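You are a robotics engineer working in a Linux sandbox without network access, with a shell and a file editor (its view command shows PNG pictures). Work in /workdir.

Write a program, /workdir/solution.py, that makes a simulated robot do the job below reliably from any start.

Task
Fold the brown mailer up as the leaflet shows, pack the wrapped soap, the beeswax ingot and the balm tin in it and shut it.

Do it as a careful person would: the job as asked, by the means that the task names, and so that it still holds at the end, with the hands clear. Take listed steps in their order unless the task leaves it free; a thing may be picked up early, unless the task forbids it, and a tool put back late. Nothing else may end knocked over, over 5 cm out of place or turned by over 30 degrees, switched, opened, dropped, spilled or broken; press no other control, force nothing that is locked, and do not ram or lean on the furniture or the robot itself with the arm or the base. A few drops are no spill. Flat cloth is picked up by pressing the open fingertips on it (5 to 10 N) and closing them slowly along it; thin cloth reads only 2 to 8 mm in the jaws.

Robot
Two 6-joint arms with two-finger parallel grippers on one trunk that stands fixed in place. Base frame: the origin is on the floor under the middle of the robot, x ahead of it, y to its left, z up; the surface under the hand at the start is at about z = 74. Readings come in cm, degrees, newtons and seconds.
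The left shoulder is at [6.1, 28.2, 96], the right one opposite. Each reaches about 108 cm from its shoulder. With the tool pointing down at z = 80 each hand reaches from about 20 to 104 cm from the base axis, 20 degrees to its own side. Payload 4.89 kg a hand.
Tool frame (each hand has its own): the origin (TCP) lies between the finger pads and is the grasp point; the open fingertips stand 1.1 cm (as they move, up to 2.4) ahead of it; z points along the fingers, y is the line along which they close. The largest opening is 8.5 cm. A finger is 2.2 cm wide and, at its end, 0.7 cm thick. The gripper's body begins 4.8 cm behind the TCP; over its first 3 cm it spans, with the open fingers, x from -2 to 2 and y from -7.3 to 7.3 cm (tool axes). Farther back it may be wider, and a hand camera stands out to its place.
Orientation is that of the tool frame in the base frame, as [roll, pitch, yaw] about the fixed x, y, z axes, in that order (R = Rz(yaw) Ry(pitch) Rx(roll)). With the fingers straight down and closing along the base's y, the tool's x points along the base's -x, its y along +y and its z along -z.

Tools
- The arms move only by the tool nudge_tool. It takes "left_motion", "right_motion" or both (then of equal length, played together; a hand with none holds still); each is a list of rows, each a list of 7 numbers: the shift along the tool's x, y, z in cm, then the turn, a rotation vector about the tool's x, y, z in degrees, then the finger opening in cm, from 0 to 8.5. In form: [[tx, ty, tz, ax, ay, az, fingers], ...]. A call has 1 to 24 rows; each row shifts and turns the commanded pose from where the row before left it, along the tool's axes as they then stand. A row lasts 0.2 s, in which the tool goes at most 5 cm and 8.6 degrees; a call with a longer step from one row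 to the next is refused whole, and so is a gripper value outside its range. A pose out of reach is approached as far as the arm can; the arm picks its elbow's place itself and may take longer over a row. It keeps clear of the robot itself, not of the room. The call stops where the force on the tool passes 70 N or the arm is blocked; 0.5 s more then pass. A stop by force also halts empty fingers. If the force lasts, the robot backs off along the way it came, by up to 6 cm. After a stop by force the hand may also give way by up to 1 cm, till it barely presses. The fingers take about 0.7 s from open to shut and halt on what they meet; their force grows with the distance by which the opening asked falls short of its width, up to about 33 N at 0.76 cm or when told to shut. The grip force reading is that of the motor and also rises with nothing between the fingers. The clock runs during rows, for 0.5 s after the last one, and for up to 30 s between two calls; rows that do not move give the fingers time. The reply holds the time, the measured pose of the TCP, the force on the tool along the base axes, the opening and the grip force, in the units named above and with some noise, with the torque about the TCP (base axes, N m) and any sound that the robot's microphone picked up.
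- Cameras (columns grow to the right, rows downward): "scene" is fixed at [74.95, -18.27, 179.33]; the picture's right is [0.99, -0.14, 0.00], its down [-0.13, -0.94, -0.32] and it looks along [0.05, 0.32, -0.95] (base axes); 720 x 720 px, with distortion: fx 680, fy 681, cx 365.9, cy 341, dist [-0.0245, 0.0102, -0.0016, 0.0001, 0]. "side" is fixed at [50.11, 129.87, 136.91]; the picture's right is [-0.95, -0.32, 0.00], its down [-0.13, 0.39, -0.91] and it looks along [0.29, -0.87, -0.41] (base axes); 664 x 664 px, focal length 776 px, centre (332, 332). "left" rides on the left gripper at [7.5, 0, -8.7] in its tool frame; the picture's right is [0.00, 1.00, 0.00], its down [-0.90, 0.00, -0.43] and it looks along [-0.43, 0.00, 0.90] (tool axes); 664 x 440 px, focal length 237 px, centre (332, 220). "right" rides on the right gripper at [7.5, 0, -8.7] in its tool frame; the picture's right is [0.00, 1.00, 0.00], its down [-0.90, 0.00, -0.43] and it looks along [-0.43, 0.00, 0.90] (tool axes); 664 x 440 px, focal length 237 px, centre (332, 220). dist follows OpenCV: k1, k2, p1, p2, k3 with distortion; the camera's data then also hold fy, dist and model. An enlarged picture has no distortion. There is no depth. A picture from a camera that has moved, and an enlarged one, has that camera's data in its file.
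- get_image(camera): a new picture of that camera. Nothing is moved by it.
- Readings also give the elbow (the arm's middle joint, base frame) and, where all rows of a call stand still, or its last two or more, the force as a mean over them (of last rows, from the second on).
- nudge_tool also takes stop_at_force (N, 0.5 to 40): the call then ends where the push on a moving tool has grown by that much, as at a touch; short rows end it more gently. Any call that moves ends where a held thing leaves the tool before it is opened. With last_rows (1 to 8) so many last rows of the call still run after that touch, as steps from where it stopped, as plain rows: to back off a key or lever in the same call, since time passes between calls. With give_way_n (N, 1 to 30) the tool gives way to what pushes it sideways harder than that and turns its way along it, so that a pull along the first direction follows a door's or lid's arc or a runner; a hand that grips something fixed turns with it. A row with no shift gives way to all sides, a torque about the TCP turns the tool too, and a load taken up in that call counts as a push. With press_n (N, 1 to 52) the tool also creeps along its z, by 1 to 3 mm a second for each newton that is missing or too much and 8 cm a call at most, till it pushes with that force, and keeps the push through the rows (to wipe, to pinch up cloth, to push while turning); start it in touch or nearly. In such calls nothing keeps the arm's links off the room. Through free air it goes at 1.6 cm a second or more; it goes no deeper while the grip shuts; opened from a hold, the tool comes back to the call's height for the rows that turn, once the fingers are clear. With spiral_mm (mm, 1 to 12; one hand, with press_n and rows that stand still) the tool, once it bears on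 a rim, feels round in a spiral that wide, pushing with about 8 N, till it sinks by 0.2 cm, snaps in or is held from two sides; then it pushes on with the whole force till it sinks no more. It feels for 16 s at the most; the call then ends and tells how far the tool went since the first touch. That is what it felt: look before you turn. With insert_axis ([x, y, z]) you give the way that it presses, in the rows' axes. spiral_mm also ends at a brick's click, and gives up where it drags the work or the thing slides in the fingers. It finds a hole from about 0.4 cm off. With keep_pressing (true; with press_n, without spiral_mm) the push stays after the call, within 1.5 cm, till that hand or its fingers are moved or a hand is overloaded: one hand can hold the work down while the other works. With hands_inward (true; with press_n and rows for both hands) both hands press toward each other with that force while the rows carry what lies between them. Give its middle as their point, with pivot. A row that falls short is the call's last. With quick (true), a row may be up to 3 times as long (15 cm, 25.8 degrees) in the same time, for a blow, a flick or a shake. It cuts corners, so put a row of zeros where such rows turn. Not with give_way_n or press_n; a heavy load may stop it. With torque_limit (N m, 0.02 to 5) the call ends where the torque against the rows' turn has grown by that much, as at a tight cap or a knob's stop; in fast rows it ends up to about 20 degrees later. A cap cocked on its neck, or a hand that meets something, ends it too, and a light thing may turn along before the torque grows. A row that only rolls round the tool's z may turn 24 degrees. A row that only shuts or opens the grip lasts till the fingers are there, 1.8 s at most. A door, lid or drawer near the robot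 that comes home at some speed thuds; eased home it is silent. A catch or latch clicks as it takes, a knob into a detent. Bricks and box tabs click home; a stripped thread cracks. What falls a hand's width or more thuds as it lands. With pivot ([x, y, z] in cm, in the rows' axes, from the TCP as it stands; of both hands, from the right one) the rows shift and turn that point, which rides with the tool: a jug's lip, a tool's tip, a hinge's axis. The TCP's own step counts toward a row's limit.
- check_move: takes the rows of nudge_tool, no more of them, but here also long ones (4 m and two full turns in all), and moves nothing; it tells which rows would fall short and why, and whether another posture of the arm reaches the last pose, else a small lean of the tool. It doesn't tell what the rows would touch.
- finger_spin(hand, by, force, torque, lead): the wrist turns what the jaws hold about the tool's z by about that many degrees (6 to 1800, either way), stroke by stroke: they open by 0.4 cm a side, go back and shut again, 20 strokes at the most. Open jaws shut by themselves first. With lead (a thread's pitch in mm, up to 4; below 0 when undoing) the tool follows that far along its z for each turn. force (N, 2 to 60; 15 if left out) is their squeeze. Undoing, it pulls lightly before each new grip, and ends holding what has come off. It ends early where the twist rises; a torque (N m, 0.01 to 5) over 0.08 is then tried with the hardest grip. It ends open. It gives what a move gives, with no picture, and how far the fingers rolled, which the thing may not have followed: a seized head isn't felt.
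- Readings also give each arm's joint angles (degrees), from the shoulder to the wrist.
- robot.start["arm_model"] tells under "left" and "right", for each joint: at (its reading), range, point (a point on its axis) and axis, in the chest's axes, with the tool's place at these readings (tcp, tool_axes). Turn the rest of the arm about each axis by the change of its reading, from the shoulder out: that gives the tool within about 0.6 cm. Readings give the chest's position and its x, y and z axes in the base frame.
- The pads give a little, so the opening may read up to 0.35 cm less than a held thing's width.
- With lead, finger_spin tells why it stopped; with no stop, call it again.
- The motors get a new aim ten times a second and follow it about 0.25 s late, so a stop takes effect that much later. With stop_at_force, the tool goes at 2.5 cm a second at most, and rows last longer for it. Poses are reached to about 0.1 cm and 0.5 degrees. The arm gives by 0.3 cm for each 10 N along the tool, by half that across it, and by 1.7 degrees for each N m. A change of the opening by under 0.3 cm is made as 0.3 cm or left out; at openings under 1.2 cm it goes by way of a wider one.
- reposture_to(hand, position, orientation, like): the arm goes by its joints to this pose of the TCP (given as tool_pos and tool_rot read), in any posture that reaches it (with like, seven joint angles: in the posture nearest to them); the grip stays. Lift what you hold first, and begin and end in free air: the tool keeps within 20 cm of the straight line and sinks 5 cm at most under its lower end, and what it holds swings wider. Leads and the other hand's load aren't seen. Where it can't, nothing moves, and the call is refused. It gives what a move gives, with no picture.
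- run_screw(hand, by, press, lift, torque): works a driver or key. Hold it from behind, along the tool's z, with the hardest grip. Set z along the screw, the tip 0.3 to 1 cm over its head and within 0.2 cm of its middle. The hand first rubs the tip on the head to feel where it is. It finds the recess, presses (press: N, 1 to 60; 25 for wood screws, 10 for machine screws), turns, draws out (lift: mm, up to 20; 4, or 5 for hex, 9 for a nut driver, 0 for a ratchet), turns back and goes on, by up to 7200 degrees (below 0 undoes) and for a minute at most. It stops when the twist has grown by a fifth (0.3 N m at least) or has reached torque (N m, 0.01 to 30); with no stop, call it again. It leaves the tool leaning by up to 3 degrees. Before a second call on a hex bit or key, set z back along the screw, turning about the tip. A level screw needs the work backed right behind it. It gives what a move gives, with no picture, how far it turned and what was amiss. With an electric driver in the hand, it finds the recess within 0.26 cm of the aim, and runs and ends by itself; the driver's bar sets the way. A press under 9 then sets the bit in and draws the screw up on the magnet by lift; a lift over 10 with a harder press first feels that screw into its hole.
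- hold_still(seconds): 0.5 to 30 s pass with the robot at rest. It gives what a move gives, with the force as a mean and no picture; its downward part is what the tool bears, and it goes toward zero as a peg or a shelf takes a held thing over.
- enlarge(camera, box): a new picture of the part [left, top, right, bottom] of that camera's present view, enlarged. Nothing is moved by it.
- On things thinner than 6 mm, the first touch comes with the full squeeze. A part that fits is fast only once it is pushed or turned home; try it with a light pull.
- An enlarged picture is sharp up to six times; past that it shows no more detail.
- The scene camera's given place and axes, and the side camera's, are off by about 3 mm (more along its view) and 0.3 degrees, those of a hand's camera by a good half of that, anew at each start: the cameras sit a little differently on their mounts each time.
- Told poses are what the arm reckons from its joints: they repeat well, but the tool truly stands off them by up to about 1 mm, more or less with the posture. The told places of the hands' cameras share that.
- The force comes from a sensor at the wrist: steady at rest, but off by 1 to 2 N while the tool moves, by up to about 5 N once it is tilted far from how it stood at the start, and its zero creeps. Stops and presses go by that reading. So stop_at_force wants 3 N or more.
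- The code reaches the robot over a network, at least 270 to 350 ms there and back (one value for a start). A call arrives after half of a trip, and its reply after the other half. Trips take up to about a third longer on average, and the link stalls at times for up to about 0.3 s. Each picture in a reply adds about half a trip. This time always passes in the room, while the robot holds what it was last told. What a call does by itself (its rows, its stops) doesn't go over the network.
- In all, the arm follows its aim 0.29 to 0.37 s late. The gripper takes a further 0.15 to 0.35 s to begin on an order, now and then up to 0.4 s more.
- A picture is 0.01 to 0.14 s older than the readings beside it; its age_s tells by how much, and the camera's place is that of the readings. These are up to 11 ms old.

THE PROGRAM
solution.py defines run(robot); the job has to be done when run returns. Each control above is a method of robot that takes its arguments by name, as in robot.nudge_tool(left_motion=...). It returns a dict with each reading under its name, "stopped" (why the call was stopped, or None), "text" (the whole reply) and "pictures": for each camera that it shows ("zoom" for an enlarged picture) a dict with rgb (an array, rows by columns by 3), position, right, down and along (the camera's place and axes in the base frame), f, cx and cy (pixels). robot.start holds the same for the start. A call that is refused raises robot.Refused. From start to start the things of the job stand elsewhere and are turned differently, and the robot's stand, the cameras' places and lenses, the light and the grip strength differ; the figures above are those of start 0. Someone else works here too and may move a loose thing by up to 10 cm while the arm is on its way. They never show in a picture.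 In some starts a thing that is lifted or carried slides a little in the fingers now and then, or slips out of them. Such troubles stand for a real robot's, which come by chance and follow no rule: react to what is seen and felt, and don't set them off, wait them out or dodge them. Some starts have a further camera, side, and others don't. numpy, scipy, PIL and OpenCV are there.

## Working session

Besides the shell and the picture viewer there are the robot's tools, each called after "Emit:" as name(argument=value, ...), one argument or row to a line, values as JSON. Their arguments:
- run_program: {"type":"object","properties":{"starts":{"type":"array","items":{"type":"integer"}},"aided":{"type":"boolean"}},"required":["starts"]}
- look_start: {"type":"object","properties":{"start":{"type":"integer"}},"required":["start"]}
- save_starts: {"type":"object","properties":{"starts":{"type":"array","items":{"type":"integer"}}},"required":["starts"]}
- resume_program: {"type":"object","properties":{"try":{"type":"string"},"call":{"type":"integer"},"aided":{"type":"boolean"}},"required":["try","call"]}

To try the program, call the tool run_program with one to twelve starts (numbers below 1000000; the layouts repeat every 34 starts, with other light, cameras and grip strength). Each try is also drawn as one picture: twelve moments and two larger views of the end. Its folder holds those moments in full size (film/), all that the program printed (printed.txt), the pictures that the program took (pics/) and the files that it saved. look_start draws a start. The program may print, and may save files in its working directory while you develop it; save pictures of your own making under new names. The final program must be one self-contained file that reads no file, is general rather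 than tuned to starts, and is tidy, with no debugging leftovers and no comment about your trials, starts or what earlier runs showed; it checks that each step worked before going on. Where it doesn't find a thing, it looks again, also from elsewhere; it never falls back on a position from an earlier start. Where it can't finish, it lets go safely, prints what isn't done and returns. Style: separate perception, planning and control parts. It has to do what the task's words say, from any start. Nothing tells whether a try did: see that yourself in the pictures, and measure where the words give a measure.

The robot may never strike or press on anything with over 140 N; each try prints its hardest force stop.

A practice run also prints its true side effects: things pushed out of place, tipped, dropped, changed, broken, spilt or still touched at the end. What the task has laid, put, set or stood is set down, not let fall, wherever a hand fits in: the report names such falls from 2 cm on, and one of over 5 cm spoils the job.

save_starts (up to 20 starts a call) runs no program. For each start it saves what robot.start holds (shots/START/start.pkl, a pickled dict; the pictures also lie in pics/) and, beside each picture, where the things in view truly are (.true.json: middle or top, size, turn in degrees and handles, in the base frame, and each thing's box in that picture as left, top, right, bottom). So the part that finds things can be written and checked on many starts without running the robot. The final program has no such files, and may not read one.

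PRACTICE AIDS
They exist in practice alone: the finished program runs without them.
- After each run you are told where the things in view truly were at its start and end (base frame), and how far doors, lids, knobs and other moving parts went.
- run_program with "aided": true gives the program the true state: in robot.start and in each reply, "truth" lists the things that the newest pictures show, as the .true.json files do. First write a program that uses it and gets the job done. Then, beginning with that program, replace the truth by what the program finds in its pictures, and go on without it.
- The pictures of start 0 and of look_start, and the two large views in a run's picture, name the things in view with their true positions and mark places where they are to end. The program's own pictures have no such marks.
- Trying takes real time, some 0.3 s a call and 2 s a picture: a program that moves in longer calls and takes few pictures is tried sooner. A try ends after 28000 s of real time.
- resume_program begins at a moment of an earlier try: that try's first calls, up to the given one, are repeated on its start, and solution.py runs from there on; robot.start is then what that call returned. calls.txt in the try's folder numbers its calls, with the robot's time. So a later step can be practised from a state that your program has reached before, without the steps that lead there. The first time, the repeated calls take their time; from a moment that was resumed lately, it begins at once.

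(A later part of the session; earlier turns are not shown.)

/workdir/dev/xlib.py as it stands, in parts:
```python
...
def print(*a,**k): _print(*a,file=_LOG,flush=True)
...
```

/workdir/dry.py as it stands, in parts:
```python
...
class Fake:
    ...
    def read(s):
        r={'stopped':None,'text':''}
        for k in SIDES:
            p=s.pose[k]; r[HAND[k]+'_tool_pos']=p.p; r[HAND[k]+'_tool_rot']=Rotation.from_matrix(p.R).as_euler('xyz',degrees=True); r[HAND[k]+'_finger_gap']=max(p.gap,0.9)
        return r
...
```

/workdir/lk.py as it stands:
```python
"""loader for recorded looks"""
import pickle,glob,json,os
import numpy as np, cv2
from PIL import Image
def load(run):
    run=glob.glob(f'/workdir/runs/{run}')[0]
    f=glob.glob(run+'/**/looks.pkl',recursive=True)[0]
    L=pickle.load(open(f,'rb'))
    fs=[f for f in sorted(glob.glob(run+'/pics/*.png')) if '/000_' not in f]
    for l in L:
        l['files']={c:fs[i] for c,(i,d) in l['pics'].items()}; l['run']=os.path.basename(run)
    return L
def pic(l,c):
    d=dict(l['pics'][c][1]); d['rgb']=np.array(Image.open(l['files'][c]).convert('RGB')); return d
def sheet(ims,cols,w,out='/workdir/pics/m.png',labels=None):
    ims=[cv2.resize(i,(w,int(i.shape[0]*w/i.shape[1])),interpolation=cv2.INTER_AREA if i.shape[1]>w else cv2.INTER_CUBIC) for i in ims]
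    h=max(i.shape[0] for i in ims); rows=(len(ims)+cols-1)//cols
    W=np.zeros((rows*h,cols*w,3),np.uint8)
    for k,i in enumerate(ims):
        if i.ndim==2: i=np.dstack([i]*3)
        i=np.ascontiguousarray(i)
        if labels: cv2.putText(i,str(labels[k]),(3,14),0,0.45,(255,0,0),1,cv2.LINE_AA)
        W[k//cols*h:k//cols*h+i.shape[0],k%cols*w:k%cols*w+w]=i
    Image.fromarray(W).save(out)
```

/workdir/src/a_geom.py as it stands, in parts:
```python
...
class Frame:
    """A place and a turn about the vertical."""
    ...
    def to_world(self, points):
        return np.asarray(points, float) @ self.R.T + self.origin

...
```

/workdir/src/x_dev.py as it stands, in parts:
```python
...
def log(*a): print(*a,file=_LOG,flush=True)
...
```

View /workdir/pics/m.png

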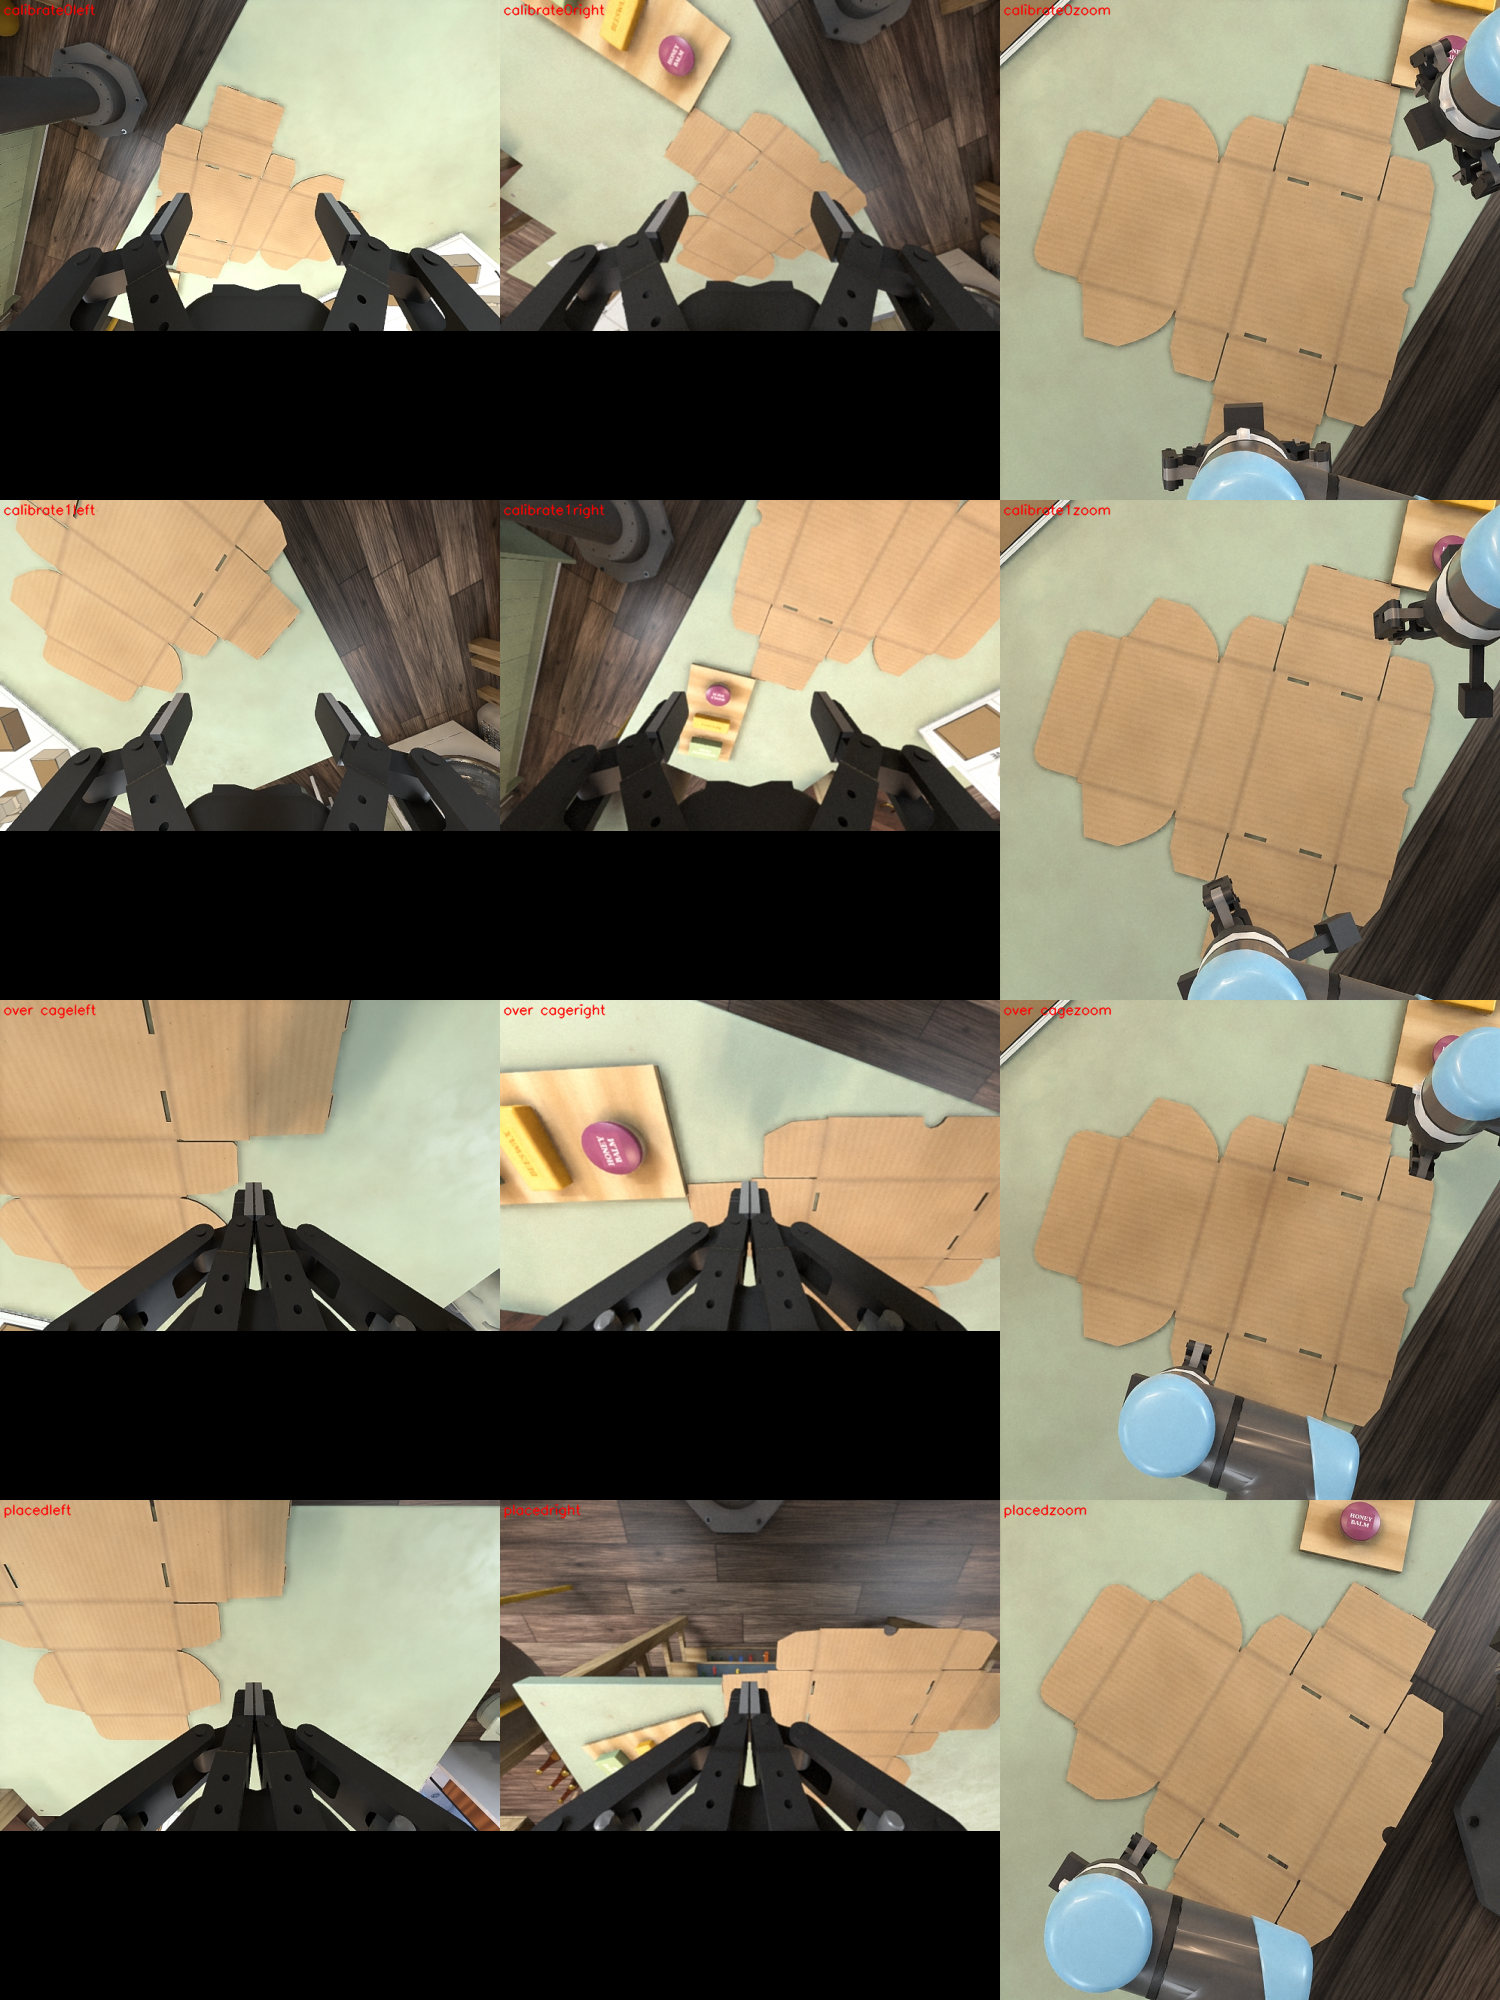

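```bash
cd /workdir; cat > sh.py <<'E'
from lk import *
import sys
L=load(sys.argv[1]); tags=sys.argv[2].split(',')
sel=[[l for l in L if l['tag']==t][-1] for t in tags]
ims=[];lab=[]
for l in sel:
    for c in ('left','right','zoom'):
        if c in l['pics']:
            im=pic(l,c)['rgb']
            if c=='zoom': im=np.hstack([cv2.resize(im,(440,440),interpolation=cv2.INTER_AREA),np.zeros((440,224,3),np.uint8)])
        else: im=np.zeros((440,664,3),np.uint8)
        ims.append(im); lab.append(l['tag']+' '+c)
sheet(ims,3,520,labels=lab)
E
python3 sh.py 046_start15 "back broken,back done,front done,ears done -1,ears done 1"; cp pics/m.png pics/m0.png;  python3 sh.py 046_start15 "strip held 1,strip free 1,rolled 1,strip free -1,rolled -1"
```

```text
(no output)
```

View /workdir/pics/m0.png

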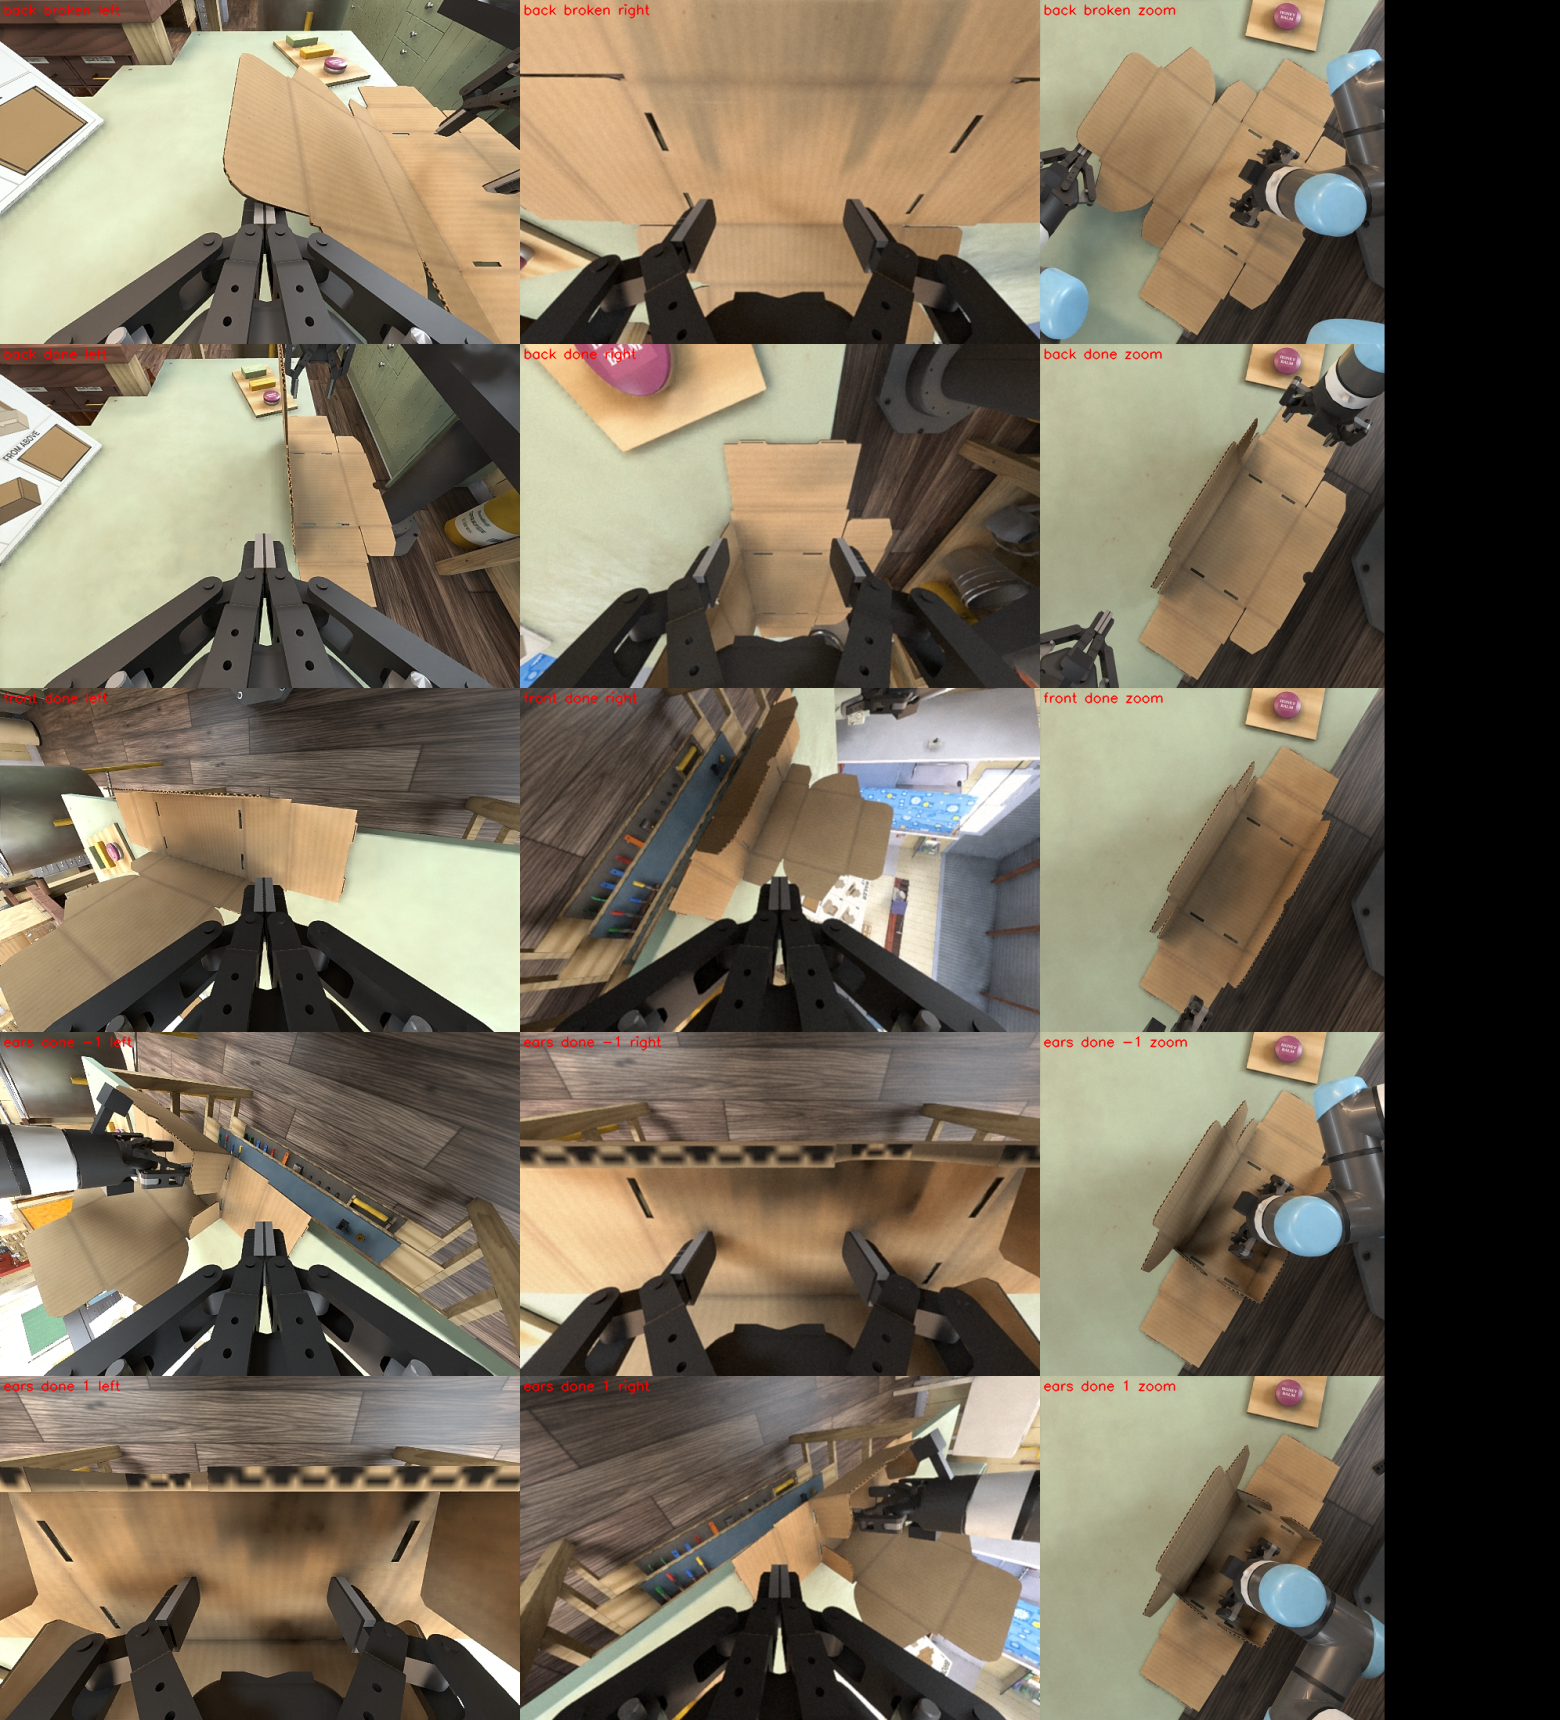

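View /workdir/pics/m.png

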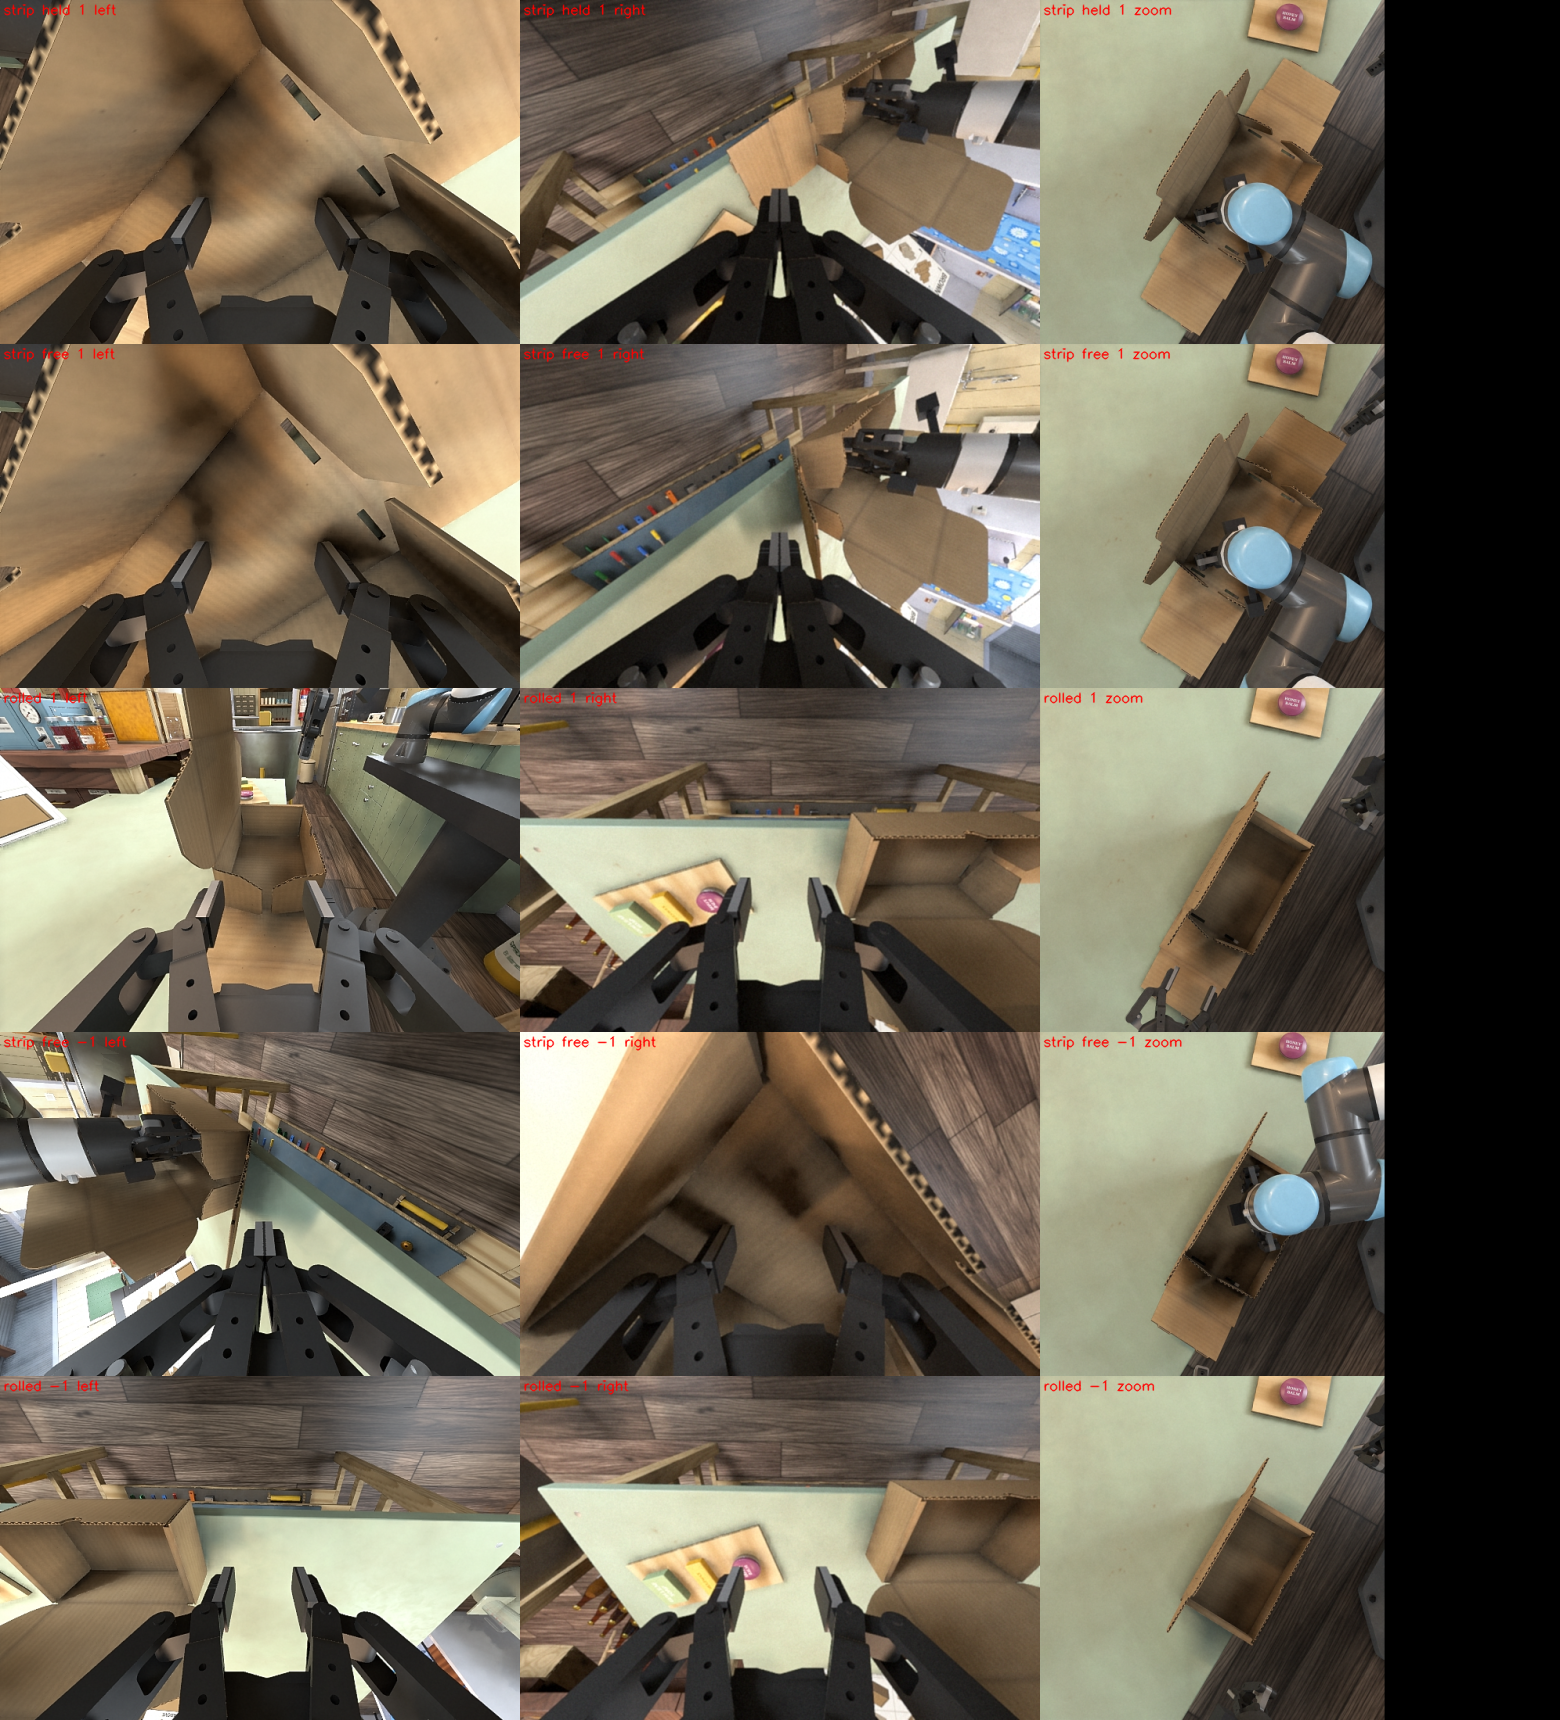

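```bash
cd /workdir; cat > /tmp/col.py <<'E'
import pickle,json,glob,numpy as np,cv2
exec(open('/workdir/src/a_geom.py').read())
np.set_printoptions(precision=2,suppress=True,linewidth=200)
def proj(c,P):
    d=np.asarray(P)-c['position']; x,y,z=d@c['right'],d@c['down'],d@c['along']; x/=z;y/=z
    if 'dist' in c:
        k1,k2,p1,p2,k3=c['dist']; r=x*x+y*y; s=1+k1*r+k2*r*r+k3*r**3
        x,y=x*s+2*p1*x*y+p2*(r+2*x*x),y*s+p1*(r+2*y*y)+2*p2*x*y
    return np.stack([c['f']*x+c['cx'],c.get('fy',c['f'])*y+c['cy']],-1)
S={}
for n in range(34):
    st=pickle.load(open(f'/workdir/shots/{n}/start.pkl','rb'))
    if n<34: print(n,{k:(v['rgb'].shape[:2],round(v['f']),v.get('model'),) for k,v in st['pictures'].items()} if n%6==0 else '',st['pictures']['scene']['position'], end='\n' if n%3==2 else ' ')
    T={}
    for f in glob.glob(f'/workdir/shots/{n}/pics/*.true.json'):
        j=json.load(open(f)); j=j if isinstance(j,list) else j.get('things',j)
        for t in j: T[t['name']]=t
    for cam in ('scene','right'):
        c=st['pictures'][cam]; im=c['rgb'].astype(float)
        def col(P):
            p=proj(c,np.array(P,float)).round().astype(int)
            ok=(p[:,0]>=0)&(p[:,0]<im.shape[1])&(p[:,1]>=0)&(p[:,1]<(im.shape[0] if cam=='scene' else 235))
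            return np.median(im[p[ok,1],p[ok,0]],0) if ok.mean()>.8 else None
        for k,(a,b,z) in {'wrapped soap':(3.3,2,76.8),'beeswax ingot':(3.2,1.1,76.5),'balm tin':(1.7,1.7,76.6),'brown mailer':(8,5,74.3)}.items():
            if k not in T: continue
            t=T[k]; F=Frame(*t['centre'][:2],z,t['yaw']); g=np.array([(x,y,0) for x in np.linspace(-a,a,9) for y in np.linspace(-b,b,9)])
            S.setdefault((cam,k),[]).append(col(F.to_world(g)))
            if k=='beeswax ingot':
                S.setdefault((cam,'board'),[]).append(col(F.to_world([(x,y,-1.6) for x in (-5.5,5.5) for y in np.linspace(-12,12,20)])))
                S.setdefault((cam,'table'),[]).append(col(F.to_world([(x,y,-2.5) for x in (-9,9) for y in np.linspace(-12,12,20)])))
        S.setdefault((cam,'floor'),[]).append(col([(x,y,74) for x in (50,53) for y in np.linspace(-30,10,30)]))
print()
for k,v in sorted(S.items()):
    v=np.array([x for x in v if x is not None])
    if not len(v): continue
    l=np.log(v+8); f=np.c_[l[:,0]-l[:,1],l[:,1]-l[:,2]]
    print(k,len(v),'rgb',v.mean(0).round(),v.max(0),'R/G',np.percentile(f[:,0],[0,10,50,90,100]),'G/B',np.percentile(f[:,1],[0,10,50,90,100]))
E
python3 /tmp/col.py
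```

```text
0 {'scene': ((720, 720), 680, 'radial'), 'right': ((440, 664), 237, None), 'left': ((440, 664), 237, None), 'side': ((664, 664), 776, None)} [ 74.95 -18.27 179.33] 1  [ 85.45 -24.95 179.12] 2  [ 67.68 -20.69 178.99]
3  [ 53.39  -5.38 178.24] 4  [ 63.45 -21.34 187.23] 5  [ 71.65  19.89 186.87]
6 {'scene': ((720, 720), 547, 'radial'), 'right': ((440, 664), 237, None), 'left': ((440, 664), 237, None), 'side': ((664, 664), 912, None)} [ 71.16  -8.81 185.47] 7  [ 68.26  13.16 183.  ] 8  [ 60.87 -12.16 180.61]
9  [ 67.61  -6.74 183.13] 10  [ 74.2   27.05 184.67] 11  [ 45.38   2.78 178.57]
12 {'scene': ((720, 720), 577, 'radial'), 'right': ((440, 664), 237, None), 'left': ((440, 664), 237, None), 'side': ((664, 664), 542, None)} [ 74.36  16.29 182.63] 13  [ 63.79   8.03 184.23] 14  [ 64.42  41.7  214.07]
15  [ 73.92  36.11 186.22] 16  [ 75.23  37.11 182.12] 17  [ 49.6    1.66 181.01]
18 {'scene': ((720, 720), 641, 'radial'), 'right': ((440, 664), 237, None), 'left': ((440, 664), 237, None), 'side': ((664, 664), 771, None)} [ 57.62   4.34 187.01] 19  [ 60.32  -0.28 179.76] 20  [ 58.62  26.95 179.09]
21  [ 62.84  38.59 176.61] 22  [ 76.19 -10.13 182.33] 23  [ 74.18 -18.11 210.26]
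24 {'scene': ((720, 720), 594, 'radial'), 'right': ((440, 664), 237, None), 'left': ((440, 664), 237, None), 'side': ((664, 664), 535, None)} [ 64.46  24.29 188.53] 25  [ 66.93  21.19 183.67] 26  [ 77.5   31.11 183.26]
27  [ 71.72   8.78 186.41] 28  [ 66.53  40.   177.6 ] 29  [ 66.88  13.15 180.56]
30 {'scene': ((720, 720), 631, 'radial'), 'right': ((440, 664), 237, None), 'left': ((440, 664), 237, None), 'side': ((664, 664), 849, None)} [ 79.17  37.54 180.74] 31  [ 59.82 -17.17 183.15] 32  [ 58.7  -11.47 179.  ]
33  [ 67.02  37.44 179.9 ] 
('right', 'balm tin') 7 rgb [185. 105. 123.] [213. 123. 142.] R/G [0.47 0.49 0.55 0.6  0.62] G/B [-0.3  -0.21 -0.14 -0.09 -0.08]
('right', 'beeswax ingot') 4 rgb [250. 219. 111.] [255. 241. 145.] R/G [0.03 0.05 0.12 0.23 0.26] G/B [0.49 0.51 0.67 0.83 0.84]
('right', 'board') 3 rgb [228. 187. 135.] [245. 209. 154.] R/G [0.15 0.16 0.2  0.22 0.22] G/B [0.27 0.28 0.29 0.36 0.38]
('right', 'brown mailer') 3 rgb [232. 177. 122.] [237. 182. 127.] R/G [0.25 0.26 0.26 0.26 0.26] G/B [0.33 0.34 0.34 0.37 0.37]
('right', 'floor') 30 rgb [65. 56. 50.] [125.5 126.  135. ] R/G [-0.    0.06  0.13  0.23  0.24] G/B [-0.07  0.04  0.1   0.23  0.3 ]
('right', 'wrapped soap') 6 rgb [210. 216. 161.] [242. 239. 181.] R/G [-0.07 -0.06 -0.02  0.01  0.01] G/B [0.24 0.25 0.27 0.33 0.34]
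('scene', 'balm tin') 34 rgb [176.  98. 115.] [236. 139. 149.] R/G [0.41 0.49 0.56 0.6  0.64] G/B [-0.26 -0.23 -0.17 -0.06  0.03]
('scene', 'beeswax ingot') 34 rgb [247. 205.  95.] [255. 251. 150.] R/G [0.02 0.07 0.2  0.28 0.34] G/B [0.43 0.55 0.76 0.89 1.04]
('scene', 'board') 34 rgb [224. 180. 127.] [255.  225.5 167.5] R/G [0.12 0.15 0.22 0.25 0.29] G/B [0.24 0.28 0.34 0.38 0.41]
('scene', 'brown mailer') 34 rgb [202. 157. 112.] [252. 198. 151.] R/G [0.15 0.2  0.23 0.28 0.32] G/B [0.25 0.27 0.31 0.38 0.4 ]
('scene', 'floor') 33 rgb [65. 54. 47.] [125.5 114.  108.5] R/G [0.03 0.1  0.15 0.25 0.28] G/B [0.04 0.06 0.12 0.22 0.28]
('scene', 'table') 34 rgb [196. 194. 163.] [243.5 241.  210.5] R/G [-0.1  -0.04  0.    0.05  0.11] G/B [0.1  0.13 0.17 0.23 0.24]
('scene', 'wrapped soap') 34 rgb [206. 208. 153.] [252. 254. 201.] R/G [-0.11 -0.06 -0.01  0.03  0.09] G/B [0.22 0.25 0.3  0.35 0.36]
```

```bash
cd /workdir; python3 - <<'E'
from lk import *
ims=[];lab=[]
for r in ('046_start29','046_start12','046_start7','046_start23'):
    L=load(r)
    for t in ('goods wrapped soap','near wrapped soap','packed beeswax ingot'):
        l=[l for l in L if l['tag']==t][-1]; ims.append(pic(l,'right')['rgb'][:330]); lab.append(r[4:]+t)
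sheet(ims,3,560,labels=lab)
E
```

```text
(no output)
```

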